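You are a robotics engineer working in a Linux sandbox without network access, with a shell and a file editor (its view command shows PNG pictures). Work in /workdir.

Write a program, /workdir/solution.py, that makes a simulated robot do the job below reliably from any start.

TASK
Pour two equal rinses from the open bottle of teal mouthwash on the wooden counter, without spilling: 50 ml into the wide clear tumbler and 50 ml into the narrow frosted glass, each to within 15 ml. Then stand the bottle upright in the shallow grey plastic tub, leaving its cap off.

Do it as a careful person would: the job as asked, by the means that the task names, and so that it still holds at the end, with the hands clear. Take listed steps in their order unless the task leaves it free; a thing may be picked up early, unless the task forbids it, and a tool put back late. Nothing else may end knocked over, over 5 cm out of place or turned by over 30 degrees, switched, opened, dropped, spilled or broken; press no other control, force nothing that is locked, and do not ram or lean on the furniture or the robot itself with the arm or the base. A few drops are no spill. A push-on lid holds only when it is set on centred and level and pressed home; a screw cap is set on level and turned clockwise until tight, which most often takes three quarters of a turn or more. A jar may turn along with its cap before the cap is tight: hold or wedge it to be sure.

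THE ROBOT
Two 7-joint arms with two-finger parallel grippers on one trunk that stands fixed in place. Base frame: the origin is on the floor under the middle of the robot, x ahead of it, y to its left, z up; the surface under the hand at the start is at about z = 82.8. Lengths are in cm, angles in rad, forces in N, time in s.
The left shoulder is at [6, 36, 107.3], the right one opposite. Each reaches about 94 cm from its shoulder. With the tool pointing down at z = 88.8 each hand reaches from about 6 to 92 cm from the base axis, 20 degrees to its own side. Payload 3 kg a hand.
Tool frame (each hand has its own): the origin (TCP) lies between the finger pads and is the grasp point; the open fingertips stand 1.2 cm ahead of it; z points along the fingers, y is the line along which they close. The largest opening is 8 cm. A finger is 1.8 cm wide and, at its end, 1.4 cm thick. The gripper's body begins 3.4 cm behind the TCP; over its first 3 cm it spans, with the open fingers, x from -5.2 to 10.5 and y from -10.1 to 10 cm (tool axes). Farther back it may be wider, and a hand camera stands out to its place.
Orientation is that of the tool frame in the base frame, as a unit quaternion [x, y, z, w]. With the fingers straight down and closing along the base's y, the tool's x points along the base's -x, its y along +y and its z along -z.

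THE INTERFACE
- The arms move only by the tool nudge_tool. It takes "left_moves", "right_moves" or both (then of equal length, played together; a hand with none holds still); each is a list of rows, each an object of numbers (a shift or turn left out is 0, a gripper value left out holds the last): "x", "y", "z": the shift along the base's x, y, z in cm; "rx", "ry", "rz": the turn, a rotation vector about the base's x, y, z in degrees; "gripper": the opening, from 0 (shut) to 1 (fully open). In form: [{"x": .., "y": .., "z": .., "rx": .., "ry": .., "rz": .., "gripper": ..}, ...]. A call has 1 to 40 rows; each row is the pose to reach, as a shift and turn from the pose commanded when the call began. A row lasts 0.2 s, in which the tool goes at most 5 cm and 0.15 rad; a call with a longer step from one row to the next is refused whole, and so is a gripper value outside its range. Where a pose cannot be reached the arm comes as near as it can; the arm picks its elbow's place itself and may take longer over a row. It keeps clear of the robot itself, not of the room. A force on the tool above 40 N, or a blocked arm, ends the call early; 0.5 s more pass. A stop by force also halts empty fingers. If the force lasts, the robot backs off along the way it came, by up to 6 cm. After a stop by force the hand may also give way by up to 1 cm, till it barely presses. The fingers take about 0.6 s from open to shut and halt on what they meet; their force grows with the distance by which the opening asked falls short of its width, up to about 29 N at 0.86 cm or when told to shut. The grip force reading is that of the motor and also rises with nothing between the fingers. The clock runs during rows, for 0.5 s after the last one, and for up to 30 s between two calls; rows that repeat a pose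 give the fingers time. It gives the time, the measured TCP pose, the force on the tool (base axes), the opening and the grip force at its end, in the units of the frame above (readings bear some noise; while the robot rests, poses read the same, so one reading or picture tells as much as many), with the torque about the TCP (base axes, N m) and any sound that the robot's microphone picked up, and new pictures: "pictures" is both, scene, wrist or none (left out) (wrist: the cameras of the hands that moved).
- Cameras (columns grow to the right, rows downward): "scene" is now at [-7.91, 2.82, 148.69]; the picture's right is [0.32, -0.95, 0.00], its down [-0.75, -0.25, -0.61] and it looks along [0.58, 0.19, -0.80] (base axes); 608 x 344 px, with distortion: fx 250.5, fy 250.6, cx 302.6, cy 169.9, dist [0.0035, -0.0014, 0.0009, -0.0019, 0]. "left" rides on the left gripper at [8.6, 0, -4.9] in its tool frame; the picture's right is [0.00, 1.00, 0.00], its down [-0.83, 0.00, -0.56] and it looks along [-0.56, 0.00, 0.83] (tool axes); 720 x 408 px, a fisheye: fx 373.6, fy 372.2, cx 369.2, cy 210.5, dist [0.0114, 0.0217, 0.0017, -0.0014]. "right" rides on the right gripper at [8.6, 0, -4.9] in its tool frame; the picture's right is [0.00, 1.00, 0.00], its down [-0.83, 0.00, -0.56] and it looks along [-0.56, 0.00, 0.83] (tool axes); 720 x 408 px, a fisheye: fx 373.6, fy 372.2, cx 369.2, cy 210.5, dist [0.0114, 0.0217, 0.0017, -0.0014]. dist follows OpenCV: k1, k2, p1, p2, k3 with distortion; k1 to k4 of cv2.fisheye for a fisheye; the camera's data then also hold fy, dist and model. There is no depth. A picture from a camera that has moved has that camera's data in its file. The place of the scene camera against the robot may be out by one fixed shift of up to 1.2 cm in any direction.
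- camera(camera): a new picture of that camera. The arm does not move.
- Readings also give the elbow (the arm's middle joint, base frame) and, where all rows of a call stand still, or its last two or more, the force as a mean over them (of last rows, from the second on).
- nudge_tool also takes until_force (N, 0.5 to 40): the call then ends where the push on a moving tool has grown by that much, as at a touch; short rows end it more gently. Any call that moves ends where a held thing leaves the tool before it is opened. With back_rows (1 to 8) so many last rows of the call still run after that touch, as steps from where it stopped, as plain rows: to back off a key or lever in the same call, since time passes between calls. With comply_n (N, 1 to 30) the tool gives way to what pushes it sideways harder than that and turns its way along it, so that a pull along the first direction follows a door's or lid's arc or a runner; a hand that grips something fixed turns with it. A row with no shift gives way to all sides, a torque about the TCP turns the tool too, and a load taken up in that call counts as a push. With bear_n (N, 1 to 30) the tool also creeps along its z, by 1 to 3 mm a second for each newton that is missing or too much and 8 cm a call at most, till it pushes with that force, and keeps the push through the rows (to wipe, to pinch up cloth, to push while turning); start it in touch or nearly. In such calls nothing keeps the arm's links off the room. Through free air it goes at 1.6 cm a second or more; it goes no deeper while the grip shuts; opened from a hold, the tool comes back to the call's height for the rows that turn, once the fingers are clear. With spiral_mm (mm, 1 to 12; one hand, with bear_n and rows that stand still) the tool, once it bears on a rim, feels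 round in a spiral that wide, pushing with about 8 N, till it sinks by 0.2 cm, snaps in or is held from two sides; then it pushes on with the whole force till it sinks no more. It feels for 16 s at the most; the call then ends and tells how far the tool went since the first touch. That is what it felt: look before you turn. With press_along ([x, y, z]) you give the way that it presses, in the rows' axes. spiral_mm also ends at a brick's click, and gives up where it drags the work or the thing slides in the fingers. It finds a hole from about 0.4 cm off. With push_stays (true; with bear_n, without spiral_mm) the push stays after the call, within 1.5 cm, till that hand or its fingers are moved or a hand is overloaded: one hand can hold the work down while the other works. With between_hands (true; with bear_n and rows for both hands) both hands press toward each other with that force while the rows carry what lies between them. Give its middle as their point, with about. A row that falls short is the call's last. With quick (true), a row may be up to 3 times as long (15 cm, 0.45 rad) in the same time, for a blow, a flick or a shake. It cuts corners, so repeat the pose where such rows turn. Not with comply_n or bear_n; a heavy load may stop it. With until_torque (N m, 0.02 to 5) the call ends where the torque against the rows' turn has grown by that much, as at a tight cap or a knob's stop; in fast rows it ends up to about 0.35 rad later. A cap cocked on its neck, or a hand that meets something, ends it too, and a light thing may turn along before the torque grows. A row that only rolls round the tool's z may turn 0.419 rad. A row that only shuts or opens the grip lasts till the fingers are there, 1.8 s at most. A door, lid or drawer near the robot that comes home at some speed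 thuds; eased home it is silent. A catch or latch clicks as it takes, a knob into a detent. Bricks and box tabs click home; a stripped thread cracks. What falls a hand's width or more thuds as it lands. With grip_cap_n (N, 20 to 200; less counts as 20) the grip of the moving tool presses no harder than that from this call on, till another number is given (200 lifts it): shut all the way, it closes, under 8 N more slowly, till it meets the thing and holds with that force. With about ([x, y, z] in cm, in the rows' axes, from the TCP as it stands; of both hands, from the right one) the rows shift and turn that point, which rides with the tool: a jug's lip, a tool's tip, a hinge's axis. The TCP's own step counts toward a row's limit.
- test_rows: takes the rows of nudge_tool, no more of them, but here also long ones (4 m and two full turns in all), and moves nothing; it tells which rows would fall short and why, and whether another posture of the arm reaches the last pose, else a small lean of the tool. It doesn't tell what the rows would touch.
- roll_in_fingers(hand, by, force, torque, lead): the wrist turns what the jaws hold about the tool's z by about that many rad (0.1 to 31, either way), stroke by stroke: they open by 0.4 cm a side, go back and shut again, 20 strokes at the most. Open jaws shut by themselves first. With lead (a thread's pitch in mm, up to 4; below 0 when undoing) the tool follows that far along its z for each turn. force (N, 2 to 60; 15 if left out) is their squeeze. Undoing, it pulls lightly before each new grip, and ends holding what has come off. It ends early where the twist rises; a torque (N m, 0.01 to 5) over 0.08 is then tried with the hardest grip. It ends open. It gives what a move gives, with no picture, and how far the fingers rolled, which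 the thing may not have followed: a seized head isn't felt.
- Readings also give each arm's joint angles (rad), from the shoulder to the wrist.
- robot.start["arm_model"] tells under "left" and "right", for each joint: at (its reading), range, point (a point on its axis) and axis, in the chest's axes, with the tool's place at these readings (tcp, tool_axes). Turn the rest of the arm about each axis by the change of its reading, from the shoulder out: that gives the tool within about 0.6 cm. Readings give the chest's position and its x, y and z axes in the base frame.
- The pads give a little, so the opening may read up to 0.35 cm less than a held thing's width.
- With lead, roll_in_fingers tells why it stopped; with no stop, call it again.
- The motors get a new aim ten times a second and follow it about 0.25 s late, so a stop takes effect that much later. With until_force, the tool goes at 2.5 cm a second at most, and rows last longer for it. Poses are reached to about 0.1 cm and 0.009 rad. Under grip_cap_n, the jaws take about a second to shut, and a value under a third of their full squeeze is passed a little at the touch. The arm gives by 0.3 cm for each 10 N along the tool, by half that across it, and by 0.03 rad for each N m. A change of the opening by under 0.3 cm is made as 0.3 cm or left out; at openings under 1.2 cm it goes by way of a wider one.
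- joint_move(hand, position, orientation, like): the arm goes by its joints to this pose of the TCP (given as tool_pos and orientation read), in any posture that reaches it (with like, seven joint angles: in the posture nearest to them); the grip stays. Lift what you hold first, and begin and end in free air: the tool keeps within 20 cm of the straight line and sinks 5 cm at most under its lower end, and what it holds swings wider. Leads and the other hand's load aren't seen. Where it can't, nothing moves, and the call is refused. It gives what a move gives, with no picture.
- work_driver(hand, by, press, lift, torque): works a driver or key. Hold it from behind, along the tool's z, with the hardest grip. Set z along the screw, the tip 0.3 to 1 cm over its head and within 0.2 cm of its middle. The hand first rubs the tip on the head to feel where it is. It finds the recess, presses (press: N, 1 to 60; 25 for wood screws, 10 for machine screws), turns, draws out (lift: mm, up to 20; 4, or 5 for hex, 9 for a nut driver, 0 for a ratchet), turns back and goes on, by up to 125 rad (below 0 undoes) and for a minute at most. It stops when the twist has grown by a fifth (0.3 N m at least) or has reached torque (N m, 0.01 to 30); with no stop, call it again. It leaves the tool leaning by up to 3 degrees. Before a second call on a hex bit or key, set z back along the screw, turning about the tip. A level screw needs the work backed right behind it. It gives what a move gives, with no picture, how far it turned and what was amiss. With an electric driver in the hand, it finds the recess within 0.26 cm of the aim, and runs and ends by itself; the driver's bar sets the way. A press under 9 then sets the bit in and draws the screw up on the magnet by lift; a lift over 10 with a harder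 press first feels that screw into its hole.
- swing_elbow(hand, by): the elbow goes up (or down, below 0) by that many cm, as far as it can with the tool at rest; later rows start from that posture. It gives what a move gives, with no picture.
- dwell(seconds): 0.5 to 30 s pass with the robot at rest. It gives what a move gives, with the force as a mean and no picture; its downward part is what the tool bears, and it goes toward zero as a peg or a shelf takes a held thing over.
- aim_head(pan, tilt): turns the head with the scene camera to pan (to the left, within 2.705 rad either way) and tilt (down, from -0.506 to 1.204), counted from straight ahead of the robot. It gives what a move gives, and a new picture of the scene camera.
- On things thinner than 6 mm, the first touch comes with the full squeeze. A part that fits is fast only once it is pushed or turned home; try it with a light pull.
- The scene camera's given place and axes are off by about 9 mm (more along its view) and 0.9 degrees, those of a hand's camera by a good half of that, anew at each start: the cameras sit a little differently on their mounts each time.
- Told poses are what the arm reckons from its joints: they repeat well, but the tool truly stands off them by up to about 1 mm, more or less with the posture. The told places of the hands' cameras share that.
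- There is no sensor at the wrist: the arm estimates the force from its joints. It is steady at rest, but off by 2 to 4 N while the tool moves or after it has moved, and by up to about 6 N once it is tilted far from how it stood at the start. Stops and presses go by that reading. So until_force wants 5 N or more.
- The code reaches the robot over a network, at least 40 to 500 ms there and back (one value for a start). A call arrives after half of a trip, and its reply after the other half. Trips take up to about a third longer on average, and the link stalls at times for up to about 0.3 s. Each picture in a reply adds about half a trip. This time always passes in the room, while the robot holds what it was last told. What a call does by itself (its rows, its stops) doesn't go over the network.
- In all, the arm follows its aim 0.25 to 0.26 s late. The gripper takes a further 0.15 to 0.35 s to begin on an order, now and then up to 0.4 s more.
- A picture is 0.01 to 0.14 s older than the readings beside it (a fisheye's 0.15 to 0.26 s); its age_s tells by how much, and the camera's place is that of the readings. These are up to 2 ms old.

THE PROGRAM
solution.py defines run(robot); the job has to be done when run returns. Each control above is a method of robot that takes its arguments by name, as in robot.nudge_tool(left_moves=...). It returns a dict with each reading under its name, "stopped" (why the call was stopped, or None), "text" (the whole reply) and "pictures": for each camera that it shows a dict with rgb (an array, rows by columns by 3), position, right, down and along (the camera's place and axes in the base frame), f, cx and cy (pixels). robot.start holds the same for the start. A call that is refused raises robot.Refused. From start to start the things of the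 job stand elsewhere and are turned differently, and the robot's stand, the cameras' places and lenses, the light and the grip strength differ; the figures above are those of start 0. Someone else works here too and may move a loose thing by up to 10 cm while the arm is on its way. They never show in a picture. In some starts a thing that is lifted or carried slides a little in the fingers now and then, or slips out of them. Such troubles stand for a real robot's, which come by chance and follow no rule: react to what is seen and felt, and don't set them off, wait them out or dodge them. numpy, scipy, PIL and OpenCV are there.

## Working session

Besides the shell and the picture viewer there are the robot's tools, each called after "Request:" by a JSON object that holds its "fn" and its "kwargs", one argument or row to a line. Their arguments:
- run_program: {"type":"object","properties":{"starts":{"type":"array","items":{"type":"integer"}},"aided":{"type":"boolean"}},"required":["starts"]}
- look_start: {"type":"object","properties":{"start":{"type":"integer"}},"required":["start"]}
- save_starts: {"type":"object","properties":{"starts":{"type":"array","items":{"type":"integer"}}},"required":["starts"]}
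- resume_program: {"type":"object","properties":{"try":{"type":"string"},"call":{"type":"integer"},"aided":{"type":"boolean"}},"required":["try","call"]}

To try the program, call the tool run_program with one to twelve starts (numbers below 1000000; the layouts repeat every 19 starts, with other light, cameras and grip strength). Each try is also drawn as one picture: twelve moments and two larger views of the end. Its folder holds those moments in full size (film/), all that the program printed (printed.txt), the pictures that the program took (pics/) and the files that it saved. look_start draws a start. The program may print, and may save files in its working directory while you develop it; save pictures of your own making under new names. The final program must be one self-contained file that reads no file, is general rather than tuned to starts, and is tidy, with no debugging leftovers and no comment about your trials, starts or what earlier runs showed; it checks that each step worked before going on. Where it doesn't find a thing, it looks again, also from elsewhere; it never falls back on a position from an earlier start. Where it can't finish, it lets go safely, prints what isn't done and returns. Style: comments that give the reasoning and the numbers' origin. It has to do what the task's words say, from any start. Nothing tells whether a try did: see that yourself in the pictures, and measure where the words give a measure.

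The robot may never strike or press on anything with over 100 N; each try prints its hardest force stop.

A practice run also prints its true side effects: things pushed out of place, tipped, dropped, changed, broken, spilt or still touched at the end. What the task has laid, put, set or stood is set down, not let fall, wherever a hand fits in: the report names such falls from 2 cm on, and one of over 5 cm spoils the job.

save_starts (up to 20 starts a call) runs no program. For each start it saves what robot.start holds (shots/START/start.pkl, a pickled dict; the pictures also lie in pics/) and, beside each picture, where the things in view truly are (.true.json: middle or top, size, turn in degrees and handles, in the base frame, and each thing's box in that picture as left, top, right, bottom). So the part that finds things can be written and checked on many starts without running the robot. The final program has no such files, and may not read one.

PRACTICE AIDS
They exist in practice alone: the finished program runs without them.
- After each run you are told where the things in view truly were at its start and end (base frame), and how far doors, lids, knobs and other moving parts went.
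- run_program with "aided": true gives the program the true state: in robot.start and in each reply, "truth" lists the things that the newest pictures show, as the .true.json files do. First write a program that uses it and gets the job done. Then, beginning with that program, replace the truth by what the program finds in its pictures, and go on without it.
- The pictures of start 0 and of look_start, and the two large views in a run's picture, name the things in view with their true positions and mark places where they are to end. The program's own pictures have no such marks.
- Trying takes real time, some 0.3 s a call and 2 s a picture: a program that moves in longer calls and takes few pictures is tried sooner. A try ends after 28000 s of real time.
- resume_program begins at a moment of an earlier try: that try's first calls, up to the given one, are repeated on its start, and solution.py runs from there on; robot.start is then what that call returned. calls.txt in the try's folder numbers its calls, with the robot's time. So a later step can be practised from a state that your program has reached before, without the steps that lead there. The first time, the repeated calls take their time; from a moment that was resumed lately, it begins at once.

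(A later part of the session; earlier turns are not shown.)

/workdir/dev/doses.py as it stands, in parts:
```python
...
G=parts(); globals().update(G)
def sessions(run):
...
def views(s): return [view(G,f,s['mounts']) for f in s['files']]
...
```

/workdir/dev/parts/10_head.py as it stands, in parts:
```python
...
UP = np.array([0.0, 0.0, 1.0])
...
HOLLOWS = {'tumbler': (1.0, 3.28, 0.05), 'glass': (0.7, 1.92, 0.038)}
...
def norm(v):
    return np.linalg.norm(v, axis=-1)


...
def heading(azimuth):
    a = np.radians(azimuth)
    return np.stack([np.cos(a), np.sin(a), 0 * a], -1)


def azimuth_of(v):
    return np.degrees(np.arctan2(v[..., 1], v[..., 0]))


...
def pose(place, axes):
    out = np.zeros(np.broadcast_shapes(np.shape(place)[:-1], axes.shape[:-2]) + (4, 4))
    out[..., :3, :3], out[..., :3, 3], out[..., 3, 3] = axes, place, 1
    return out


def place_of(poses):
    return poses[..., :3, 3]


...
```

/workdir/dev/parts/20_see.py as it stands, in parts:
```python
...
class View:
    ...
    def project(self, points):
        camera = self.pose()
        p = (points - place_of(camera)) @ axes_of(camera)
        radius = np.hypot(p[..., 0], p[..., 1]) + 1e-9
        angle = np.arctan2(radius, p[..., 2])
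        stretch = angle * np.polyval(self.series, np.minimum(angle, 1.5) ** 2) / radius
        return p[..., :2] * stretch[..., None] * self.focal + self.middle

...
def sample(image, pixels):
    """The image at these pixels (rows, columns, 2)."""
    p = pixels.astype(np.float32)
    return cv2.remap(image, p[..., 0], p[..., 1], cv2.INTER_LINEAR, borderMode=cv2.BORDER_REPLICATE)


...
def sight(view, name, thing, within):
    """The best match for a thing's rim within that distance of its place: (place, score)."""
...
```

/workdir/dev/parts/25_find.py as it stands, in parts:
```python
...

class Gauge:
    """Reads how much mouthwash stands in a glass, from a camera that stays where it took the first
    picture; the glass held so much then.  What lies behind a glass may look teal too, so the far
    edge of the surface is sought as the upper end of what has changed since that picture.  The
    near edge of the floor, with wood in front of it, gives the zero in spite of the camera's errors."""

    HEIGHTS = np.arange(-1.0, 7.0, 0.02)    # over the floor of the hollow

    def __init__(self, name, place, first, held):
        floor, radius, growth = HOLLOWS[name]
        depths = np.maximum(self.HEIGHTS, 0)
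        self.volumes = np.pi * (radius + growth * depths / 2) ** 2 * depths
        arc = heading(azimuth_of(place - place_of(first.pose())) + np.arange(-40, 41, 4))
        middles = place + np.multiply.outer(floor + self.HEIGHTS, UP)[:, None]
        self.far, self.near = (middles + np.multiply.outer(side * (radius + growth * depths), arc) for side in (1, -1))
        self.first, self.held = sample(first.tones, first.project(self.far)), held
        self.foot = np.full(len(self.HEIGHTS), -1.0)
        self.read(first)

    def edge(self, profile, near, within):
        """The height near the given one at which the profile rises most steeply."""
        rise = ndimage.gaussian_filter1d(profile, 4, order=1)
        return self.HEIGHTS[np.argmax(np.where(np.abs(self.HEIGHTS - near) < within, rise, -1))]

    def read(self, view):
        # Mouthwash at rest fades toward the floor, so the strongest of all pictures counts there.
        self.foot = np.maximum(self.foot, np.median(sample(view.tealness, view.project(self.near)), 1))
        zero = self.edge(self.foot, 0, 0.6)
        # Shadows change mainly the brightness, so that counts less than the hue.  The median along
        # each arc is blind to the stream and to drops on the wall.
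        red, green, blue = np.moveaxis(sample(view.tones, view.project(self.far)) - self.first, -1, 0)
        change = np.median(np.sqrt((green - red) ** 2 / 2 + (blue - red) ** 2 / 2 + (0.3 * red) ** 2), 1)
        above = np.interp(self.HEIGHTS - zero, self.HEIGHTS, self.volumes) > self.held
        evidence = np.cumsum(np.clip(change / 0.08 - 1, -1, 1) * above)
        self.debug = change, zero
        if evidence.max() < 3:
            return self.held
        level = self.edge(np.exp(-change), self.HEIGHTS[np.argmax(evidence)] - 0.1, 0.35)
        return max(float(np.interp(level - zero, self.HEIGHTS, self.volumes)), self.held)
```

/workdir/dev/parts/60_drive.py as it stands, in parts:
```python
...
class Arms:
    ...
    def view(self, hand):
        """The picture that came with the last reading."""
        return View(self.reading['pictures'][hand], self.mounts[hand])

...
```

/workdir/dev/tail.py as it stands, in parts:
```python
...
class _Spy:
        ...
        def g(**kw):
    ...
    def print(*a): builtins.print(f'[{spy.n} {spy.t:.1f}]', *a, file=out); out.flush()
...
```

View /tmp/m.png

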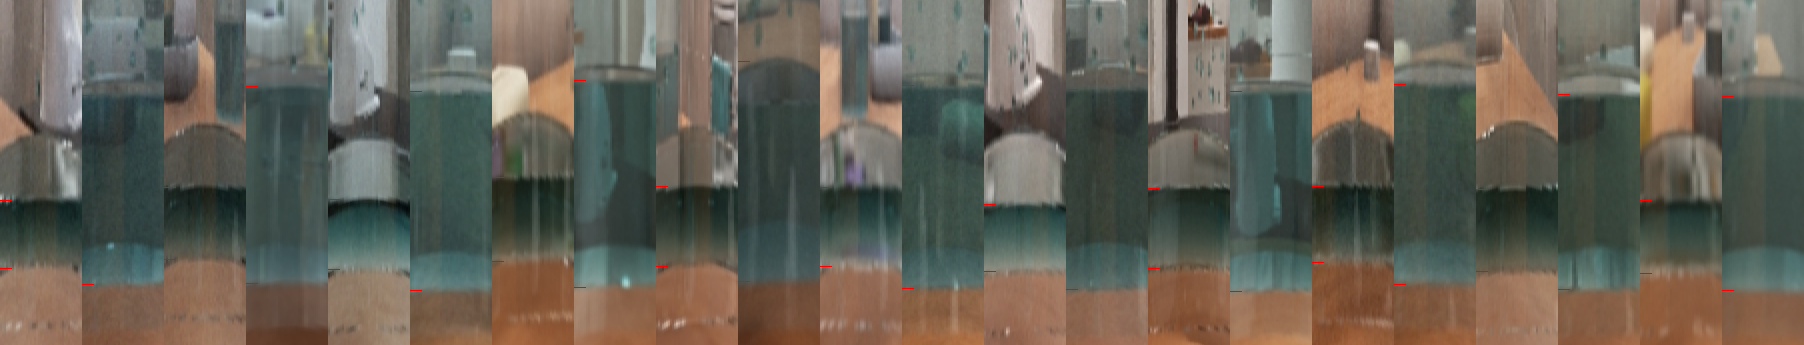

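```bash
cd /workdir/dev; python - <<'E'
import pickle
r=pickle.load(open('ref.pkl','rb')); r['011_start5','glass']=45; pickle.dump(r,open('ref.pkl','wb'))
p='parts/25_find.py'; s=open(p).read()
i=s.index('class Gauge')
s=s[:i]+'''class Gauge:
    """Reads how much mouthwash stands in a glass, from a camera that stays where it took the first
    picture; the glass held so much then.  What lies behind a glass may look teal too, so the level
    is sought in what has changed since: as the ring across which the change falls off most steeply.
    The near edge of the floor, with wood in front of it, gives the zero in spite of the camera's errors."""

    HEIGHTS = np.arange(-1.0, 7.0, 0.02)    # over the floor of the hollow

    def __init__(self, name, place, first, held):
        floor, radius, growth = HOLLOWS[name]
        depths = np.maximum(self.HEIGHTS, 0)
        self.volumes = np.pi * (radius + growth * depths / 2) ** 2 * depths
        # Each ring is a near arc and a far one; toward the sides the glass's wall bends the sight.
        arc = azimuth_of(place_of(first.pose()) - place) + np.arange(-55, 56, 5)
        self.rings = (place + np.multiply.outer(floor + self.HEIGHTS, UP)[:, None]
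                      + np.multiply.outer(radius + growth * depths, heading(np.r_[arc, arc + 180])))
        self.first, self.held = sample(first.tones, first.project(self.rings)), held
        self.floor_edges = 0

    def read(self, view):
        pixels = view.project(self.rings)
        near = slice(4, 19)
        teal = np.median(sample(view.rgb[..., 2] - view.rgb[..., 0], pixels[:, near]), 1)
        self.floor_edges += ndimage.gaussian_filter1d(teal, 4, order=1)
        zero = self.HEIGHTS[np.argmax(self.floor_edges * (np.abs(self.HEIGHTS) < 0.6))]
        red, green, blue = np.moveaxis(sample(view.tones, pixels) - self.first, -1, 0)
        change = 1 - np.exp(-np.maximum(A * (green + blue) - red, 0))
        falls = -ndimage.gaussian_filter(change, (4, 1), order=(1, 0)) / 0.02
        score = (np.sign(falls) * np.abs(falls) ** PW).mean(1)
        volumes = np.interp(self.HEIGHTS - zero, self.HEIGHTS, self.volumes)
        score *= volumes > self.held
        self.debug = score, zero
        return float(volumes[np.argmax(score)]) if score.max() > LEAST else self.held
A,PW,LEAST=0.3,0.5,0.15
'''
open(p,'w').write(s)
E
cat > t30.py <<'E'
from doses import *
ref=pickle.load(open('ref.pkl','rb'))
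for a in sys.argv[2:]:
    k,v=a.split('='); G[k]=float(v)
for d in sorted(glob.glob('/workdir/runs/'+sys.argv[1])):
    run=d.split('/')[-1]; S=sessions(run); g=None
    for i,s in enumerate(S):
        V=views(s)
        if i==0 or S[i-1]['name']!=s['name'] or norm(place_of(V[0].told)-cam)>.5: g=Gauge(s['name'],s['place'],V[0],s['held']); line=f"{run[9:]:>2} {s['name'][0]} "
        else: line='      '
        cam=place_of(V[0].told); R=[(g.read(v),g.debug[0].max()) for v in V[1:]]
        last=i+1==len(S) or S[i+1]['name']!=s['name']
        print(line+' '.join(f'{r:.0f}/{10*q:.0f}' for r,q in R[-9:]),f'z{g.debug[1]:.2f}',f"TRUE {ref.get((run,s['name']),-1):.0f}" if last else '')
E
python t30.py '011*'
```

```text
 0 t 0/1 0/1 0/1 0/1 43/3 24/7 35/8 39/7 43/6 z0.18 
      45/6 45/6 45/6 44/6 43/6 44/6 48/8 50/9 z0.16 TRUE 47
 0 g 0/1 0/0 3/2 7/5 15/6 24/6 35/7 43/7 45/6 z0.18 
      45/6 45/6 45/6 45/6 45/6 45/6 45/6 48/9 49/8 z0.14 TRUE 47
 1 t 0/1 0/0 0/1 41/2 22/7 32/7 39/8 48/8 49/6 z0.26 
      49/6 49/6 48/6 48/6 48/6 48/6 48/6 52/8 55/8 z0.26 TRUE 49
 1 g 0/1 0/0 0/1 6/5 16/6 27/6 36/6 44/7 46/6 z0.10 
      46/6 46/6 46/6 46/6 46/6 46/6 46/6 50/7 52/8 z0.06 TRUE 49
10 t 0/1 0/1 32/2 18/6 27/8 37/8 43/8 52/8 57/6 z0.16 TRUE 56
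10 g 0/0 0/1 8/3 14/7 21/4 33/6 40/6 46/6 47/5 z0.16 TRUE 49
11 t 23/7 32/7 37/8 36/7 43/7 43/8 43/8 48/8 55/6 z0.10 TRUE 50
11 g 16/7 28/5 37/5 40/6 45/6 18/4 18/5 48/7 50/7 z0.02 TRUE 49
14 t 0/1 0/1 0/1 0/1 108/2 z0.20 
      92/2 94/2 113/2 113/2 114/2 113/3 9/3 z0.20 
      16/3 16/3 18/4 15/4 18/3 17/3 11/6 z0.16 TRUE -1
 2 t 179/2 0/1 0/1 221/2 70/3 32/6 35/6 z0.18 
      34/6 35/6 35/6 34/6 36/8 41/8 47/8 50/8 53/8 z0.12 TRUE 49
 2 g 0/1 0/1 10/5 17/5 26/5 35/6 39/5 43/5 44/6 z0.06 
      44/6 44/6 44/6 45/6 44/6 44/6 45/6 49/8 52/8 z0.00 TRUE 50
 4 t 13/3 22/7 29/8 41/8 47/8 51/7 52/9 52/8 54/6 z0.34 TRUE 58
 4 g 0/1 0/0 0/1 9/5 15/6 28/5 40/4 45/5 45/5 z0.42 
      45/4 46/4 46/4 46/4 46/4 46/4 46/5 49/7 53/6 z0.36 TRUE 52
 5 t 0/1 0/1 0/1 0/2 15/5 22/7 32/6 44/7 48/5 z0.00 
      48/5 47/5 47/5 48/5 48/5 47/7 51/7 55/6 55/6 z-0.02 TRUE 55
 5 g 0/1 0/1 6/3 8/5 23/5 32/5 41/5 46/5 43/5 z0.02 
      44/5 44/6 44/5 44/5 44/5 44/5 44/5 44/5 47/7 z-0.04 TRUE 45
 6 t 0/1 0/1 16/5 25/7 36/8 47/8 48/8 53/8 56/6 z0.10 TRUE 55
 6 g 0/1 0/1 0/1 0/1 8/6 41/4 30/5 39/5 43/5 z0.04 
      44/4 44/4 44/4 44/4 44/4 44/4 44/4 50/6 53/6 z-0.02 TRUE 51
 7 t 0/1 0/0 0/1 63/2 21/8 32/8 40/8 43/5 z0.30 
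      43/5 43/5 43/5 43/5 48/8 51/8 z0.30 TRUE 47
 7 g 0/1 0/1 0/0 16/2 15/6 26/7 35/6 43/7 46/5 z0.26 
      46/6 46/6 46/5 47/5 46/5 46/6 47/5 49/8 52/8 z0.20 TRUE 50
 8 t 20/7 30/7 42/7 47/7 49/8 48/8 48/7 53/7 59/8 z0.00 TRUE 56
 8 g 0/1 0/0 0/1 8/6 18/7 28/5 38/7 43/7 45/6 z0.02 
      45/5 45/6 45/5 46/5 46/6 46/5 46/5 49/7 52/8 z-0.04 TRUE 50
 9 t 0/0 0/1 0/1 16/3 23/7 32/7 46/7 51/7 51/6 z0.00 
      51/6 52/6 50/6 50/6 51/6 50/6 50/6 53/8 58/7 z0.00 TRUE 52
 9 g 0/0 0/1 0/1 7/5 13/7 24/6 36/6 46/7 48/5 z0.16 TRUE 50
```

```bash
cd /workdir/dev; python - <<'E'
p='parts/25_find.py'; s=open(p).read()
i=s.index('        arc = azimuth_of(place_of(first')
s=s[:i]+'''        arc = azimuth_of(place_of(first.pose()) - place) + np.arange(-55, 56, 5)
        self.rings = (place + np.multiply.outer(floor + self.HEIGHTS, UP)[:, None]
                      + np.multiply.outer(radius + growth * depths, heading(np.r_[arc, arc + 180])))
        self.first, self.held = sample(first.tones, first.project(self.rings)), held
        self.floor_edges = 0

    def read(self, view):
        pixels = view.project(self.rings)
        near, far = slice(4, 19), slice(27, 42)
        teal = np.median(sample(view.rgb[..., 2] - view.rgb[..., 0], pixels[:, near]), 1)
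        self.floor_edges += ndimage.gaussian_filter1d(teal, 4, order=1)
        zero = self.HEIGHTS[np.argmax(self.floor_edges * (np.abs(self.HEIGHTS) < 0.6))]
        volumes = np.interp(self.HEIGHTS - zero, self.HEIGHTS, self.volumes)

        tones = sample(view.tones, pixels)
        hue_then, hue = (t @ [-1, 0.5, 0.5] for t in (self.first, tones))
        covered = (hue - hue_then > TH).astype(float) - ((hue - hue_then < TH / 2) & (hue < WOOD))
        evidence = np.cumsum(covered[:, far].mean(1) * (volumes > self.held)) * 0.02

        change = 1 - np.exp(-np.maximum((tones - self.first) @ [-1, A, A], 0))
        falls = -ndimage.gaussian_filter(change, (4, 1), order=(1, 0)) / 0.02
        score = (np.sign(falls) * np.abs(falls) ** PW).mean(1) + W * (evidence - evidence.max())
        score[volumes <= self.held] = 0
        self.debug = score, zero
        return float(volumes[np.argmax(score)]) if score.max() > LEAST else self.held
A,PW,LEAST,TH,WOOD,W=0.3,0.5,0.3,0.1,-0.12,0.3
'''
open(p,'w').write(s)
E
python t30.py '011*'
```

```text
 0 t 0/0 0/0 0/0 0/0 0/1 25/7 36/8 40/7 43/6 z0.18 
      46/6 46/6 45/6 44/6 44/6 45/6 49/8 51/8 z0.16 TRUE 47
 0 g 0/1 0/0 0/2 0/3 15/5 24/6 35/6 43/7 45/6 z0.18 
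      45/6 45/6 45/6 45/6 45/6 45/6 45/6 48/8 49/8 z0.14 TRUE 47
 1 t 0/0 0/0 0/0 0/1 23/7 34/7 40/7 48/8 49/6 z0.26 
      49/6 49/6 48/6 48/6 48/6 48/6 48/6 53/8 55/8 z0.26 TRUE 49
 1 g 0/0 0/0 0/0 6/5 17/6 27/6 36/6 44/7 46/6 z0.10 
      46/6 46/6 46/6 46/6 46/6 46/5 46/6 50/7 52/8 z0.06 TRUE 49
10 t 0/0 0/0 0/0 20/6 29/7 39/7 43/7 53/7 57/6 z0.16 TRUE 56
10 g 0/0 0/0 0/3 15/7 25/3 33/6 40/6 46/6 47/5 z0.16 TRUE 49
11 t 24/6 32/6 38/8 36/7 43/7 43/7 44/8 49/8 55/6 z0.10 TRUE 50
11 g 16/6 28/5 37/4 41/6 45/6 43/4 43/3 48/7 51/7 z0.02 TRUE 49
14 t 0/0 0/0 0/0 0/0 0/0 z0.20 
      0/0 0/0 0/0 0/0 0/0 0/0 8/3 z0.20 
      0/3 16/3 16/3 14/3 0/3 0/3 11/6 z0.16 TRUE -1
 2 t 0/1 0/0 0/0 0/0 0/1 33/5 35/6 z0.18 
      34/6 35/6 35/6 34/6 38/8 42/8 48/8 51/7 53/7 z0.12 TRUE 49
 2 g 0/0 0/0 10/5 17/5 27/5 35/4 40/4 0/3 44/6 z0.06 
      44/4 44/4 44/4 45/4 44/4 45/4 45/4 49/5 52/8 z0.00 TRUE 50
 4 t 0/3 23/7 30/7 41/8 48/8 52/7 53/8 53/8 55/6 z0.34 TRUE 58
 4 g 0/0 0/0 0/1 9/5 15/5 28/5 40/4 45/5 45/5 z0.42 
      45/4 46/4 46/4 46/4 46/4 46/4 46/5 49/7 53/6 z0.36 TRUE 52
 5 t 0/0 0/0 0/0 0/2 16/5 23/6 35/5 46/7 48/5 z0.00 
      48/5 46/5 47/5 48/5 48/5 49/6 52/7 55/6 56/6 z-0.02 TRUE 55
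 5 g 0/1 0/1 0/2 8/4 23/4 32/4 41/4 46/4 43/4 z0.02 
      44/4 44/5 44/4 44/4 44/4 44/4 44/4 44/4 47/6 z-0.04 TRUE 45
 6 t 0/0 0/1 15/5 25/7 36/8 48/8 49/8 53/7 58/6 z0.10 TRUE 55
 6 g 0/0 0/0 0/0 0/0 8/6 41/3 31/5 40/5 43/5 z0.04 
      44/4 44/4 44/4 44/4 44/4 44/4 44/4 50/6 53/6 z-0.02 TRUE 51
 7 t 0/0 0/0 0/0 0/2 21/7 32/7 40/8 43/5 z0.30 
      43/5 43/5 43/5 43/5 48/8 51/8 z0.30 TRUE 47
 7 g 0/1 0/1 0/0 0/2 16/6 26/5 36/5 43/6 46/5 z0.26 
      46/6 46/5 46/5 47/5 46/5 46/6 47/5 49/8 52/8 z0.20 TRUE 50
 8 t 20/7 32/7 44/7 48/7 50/7 49/7 49/7 56/6 59/7 z0.00 TRUE 56
 8 g 0/0 0/0 0/0 8/6 18/6 29/5 38/6 43/7 45/6 z0.02 
      45/5 45/6 45/5 46/5 46/6 46/5 46/5 49/7 52/8 z-0.04 TRUE 50
 9 t 0/0 0/0 0/0 0/3 23/6 34/7 46/7 52/6 51/6 z0.00 
      52/6 52/6 50/6 50/6 51/6 50/6 50/6 54/7 59/7 z0.00 TRUE 52
 9 g 0/0 0/0 0/0 7/5 14/7 24/6 36/6 46/7 48/5 z0.16 TRUE 50
```

```bash
cd /workdir/dev; python doses.py 011_start2:2:0,-3,-2,-1 011_start6:1:0,-5,-4 011_start11:1:0,-4 011_start10:1:0,-5 011_start2:0:-3 011_start0:0:-5 011_start1:0:-6 011_start4:0:-9 011_start7:0:-5 011_start9:0:-6 011_start10:0:-7 011_start5:0:-6 011_start4:1:-4 011_start8:1:-2 011_start7:2:-2
```

```text
(no output)
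```

View /tmp/m.png

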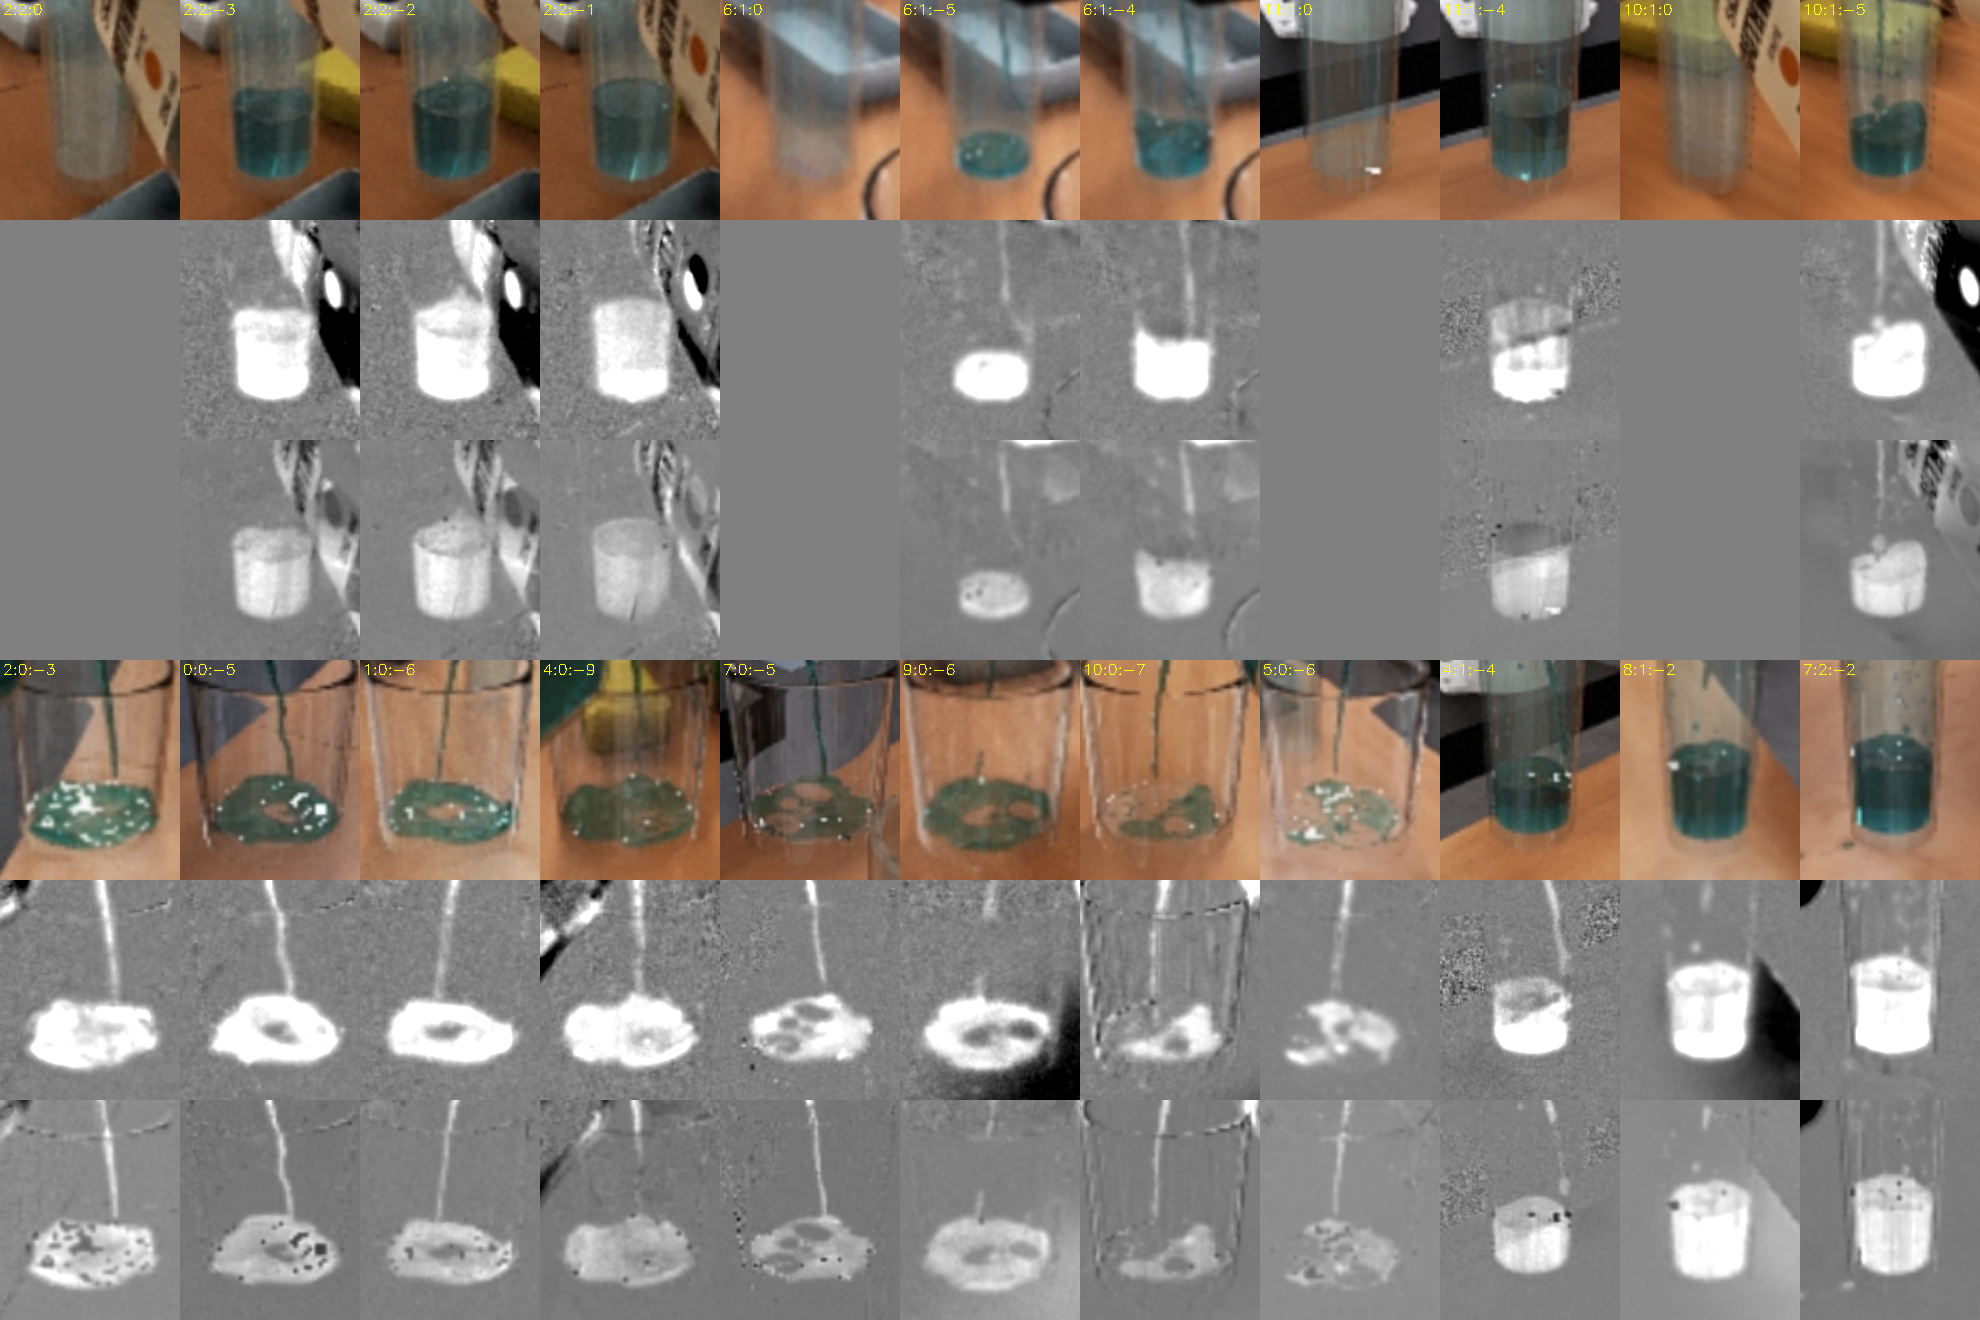

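```bash
cd /workdir/dev; python - <<'E'
p='parts/25_find.py'; s=open(p).read()
i=s.index('class Gauge')
s=s[:i]+'''class Gauge:
    """Reads how much mouthwash stands in a glass, to about 4 ml, from a camera that stays where it
    took the first picture; the glass held so much then.  What lies behind a glass may look teal
    too, so the level is sought in what has changed since that picture."""

    STEP = 0.02
    HEIGHTS = np.arange(-1.0, 7.0, STEP)        # over the floor of the hollow
    NEAR, FAR = slice(4, 19), slice(27, 42)     # the middle 70 degrees of a ring's two arcs

    def __init__(self, name, place, first, held):
        floor, radius, growth = HOLLOWS[name]
        depths = np.maximum(self.HEIGHTS, 0)
        self.volumes = np.pi * (radius + growth * depths / 2) ** 2 * depths
        # A ring at each height, but for its sides, where the glass's wall bends the sight.
        arc = azimuth_of(place_of(first.pose()) - place) + np.arange(-55, 56, 5)
        self.rings = (place + np.multiply.outer(floor + self.HEIGHTS, UP)[:, None]
                      + np.multiply.outer(radius + growth * depths, heading(np.r_[arc, arc + 180])))
        self.camera, self.held = place_of(first.told), held
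        self.first = sample(first.tones, first.project(self.rings))
        self.floor_edges = 0

    def read(self, view):
        pixels = view.project(self.rings)
        # Wood turns to teal at the near edge of the floor: that is the zero, whatever the camera's errors.
        blueness = np.median(sample(view.rgb[..., 2] - view.rgb[..., 0], pixels[:, self.NEAR]), 1)
        self.floor_edges += ndimage.gaussian_filter1d(blueness, 4, order=1)
        zero = self.HEIGHTS[np.argmax(self.floor_edges * (np.abs(self.HEIGHTS) < 0.6))]
        volumes = np.interp(self.HEIGHTS - zero, self.HEIGHTS, self.volumes)

        # Far arcs that have turned teal are under the level, and those that still show wood are over
        # it.  Shadows only make wood more orange.  Before a grey ground a still surface tells nothing.
        tones = sample(view.tones, pixels)
        hue, gain = (t[:, self.FAR] @ [-1, 0.5, 0.5] for t in (tones, tones - self.first))
        under = (gain > 0.1).mean(1) - ((gain < 0.05) & (hue < -0.12)).mean(1)
        evidence = np.cumsum(under * (volumes > self.held)) * self.STEP
        if evidence.max() < 0.1:
            return self.held

        # The surface is the ring across which the loss of red falls off most steeply, all round.
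        loss = 1 - np.exp(-np.maximum((tones - self.first) @ [-1, 0.3, 0.3], 0))
        falls = -ndimage.gaussian_filter(loss, (4, 1), order=(1, 0)) / self.STEP
        score = (np.sign(falls) * np.sqrt(np.abs(falls))).mean(1) + 0.3 * evidence
        self.debug = score - 0.3 * evidence.max(), zero
        return float(volumes[np.argmax(np.where(volumes > self.held, score, -np.inf))])
    debug = np.zeros(1), 0
'''
open(p,'w').write(s)
E
python t30.py '011*' | sed 's#/[0-9-]*##g' | paste -sd' ' | sed 's/ \([ 0-9][0-9] [tg] \)/\n\1/g; s/  */ /g'; cat t21.py | head -40
```

```text
 0 t 0 0 0 0 17 25 36 40 43 z0.18 46 46 45 44 44 45 49 51 z0.16 TRUE 47
 0 g 0 0 3 7 15 24 35 43 45 z0.18 45 45 45 45 45 45 45 48 49 z0.14 TRUE 47
 1 t 0 0 0 0 23 34 40 48 49 z0.26 49 49 48 48 48 48 48 53 55 z0.26 TRUE 49
 1 g 0 0 0 6 17 27 36 44 46 z0.10 46 46 46 46 46 46 46 50 52 z0.06 TRUE 49
10 t 0 0 0 20 29 39 43 53 57 z0.16 TRUE 56
10 g 0 0 8 15 25 33 40 46 47 z0.16 TRUE 49
11 t 24 32 38 36 43 43 44 49 55 z0.10 TRUE 50
11 g 16 28 37 41 45 43 43 48 51 z0.02 TRUE 49
14 t 0 0 0 0 0 z0.00 0 0 0 0 0 0 8 z0.20 15 16 16 14 17 16 11 z0.16 TRUE -1
 2 t 0 0 0 0 0 33 35 z0.18 34 35 35 34 38 42 48 51 53 z0.12 TRUE 49
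 2 g 0 0 10 17 27 35 40 44 44 z0.06 44 44 44 45 44 45 45 49 52 z0.00 TRUE 50
 4 t 0 23 30 41 48 52 53 53 55 z0.34 TRUE 58
 4 g 0 0 0 9 15 28 40 45 45 z0.42 45 46 46 46 46 46 46 49 53 z0.36 TRUE 52
 5 t 0 0 0 0 16 23 35 46 48 z0.00 48 46 47 48 48 49 52 55 56 z-0.02 TRUE 55
 5 g 0 87 6 8 23 32 41 46 43 z0.02 44 44 44 44 44 44 44 44 47 z-0.04 TRUE 45
 6 t 0 0 15 25 36 48 49 53 58 z0.10 TRUE 55
 6 g 0 0 0 0 8 41 31 40 43 z0.04 44 44 44 44 44 44 44 50 53 z-0.02 TRUE 51
 7 t 0 0 0 0 21 32 40 43 z0.30 43 43 43 43 48 51 z0.30 TRUE 47
 7 g 0 0 0 0 16 26 36 43 46 z0.26 46 46 46 47 46 46 47 49 52 z0.20 TRUE 50
 8 t 20 32 44 48 50 49 49 56 59 z0.00 TRUE 56
 8 g 0 0 0 8 18 29 38 43 45 z0.02 45 45 45 46 46 46 46 49 52 z-0.04 TRUE 50
 9 t 0 0 0 16 23 34 46 52 51 z0.00 52 52 50 50 51 50 50 54 59 z0.00 TRUE 52
 9 g 0 0 0 7 14 24 36 46 48 z0.16 TRUE 50
# replay the in-hand tracker against the truth
from data import *
import time
G=parts(); globals().update(G)
V='-v' in sys.argv
for run in [a for a in sys.argv[1:] if a!='-v']:
  for d in sorted(glob.glob('/workdir/runs/'+run)):
    d,L=calls(d.split('/')[-1]); P=pics_of(d,L); H=None; E=[]
    for i,(n,k,kw,r,st,who) in enumerate(L[:-1]):
        hold=L[i+1][4]['hold']
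        if not hold or n not in P or hold['hand'] not in P[n]: continue
        h=hold['hand']; v=view(G,P[n][h],st['mounts']); t=time.time()
        tool=pose(r[h+'_tool_pos'],Rotation.from_quat(r[h+'_orientation']).as_matrix()) if h+'_tool_pos' in r else st['tools'][h]
        B0=tool@np.linalg.inv(GRIPS[hold['style']]); content=st['filled']-sum(st['poured'].values())
        if 'grasp' in who[:2]: seen,sc=fit_collar(v,B0,np.zeros(4),(-.9,.9),(-.3,.3),(-.4,.7)); H=Hold(h,hold['style'],[],seen)
        else:
            sc=fit_collar(v,B0,H.seen,(-0.6,1.8),(-.12,.12),(-1.38,.3))[1]; t=time.time()
            try: H.track(v,tool,max(content,90))
            except Setback as e: print(n,e)
        b=tr(r,'bottle')
        if not b: continue
        B=tool@np.linalg.inv(H.grip()); e=(carry(B,7.3*UP[None])[0]-b['centre'])@axes_of(tool); de=np.degrees(np.arccos(B[2,2]))-b['tilt']
        E.append((norm(e),de,sc))
        if V or norm(e)>.4 or abs(de)>3.5: print(n,'err',e.round(2),'tilt',b['tilt'],'%.1f'%de,H.seen.round(2),'slid %.2f score %.2f %.2fs'%(H.slid(),sc,time.time()-t))
    E=np.array(E); print(d,len(E),'pos rms %.2f max %.2f lean rms %.1f max %.1f score min %.2f'%(np.sqrt((E[:,0]**2).mean()),E[:,0].max(),np.sqrt((E[:,1]**2).mean()),np.abs(E[:,1]).max(),E[:,2].min()))
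```

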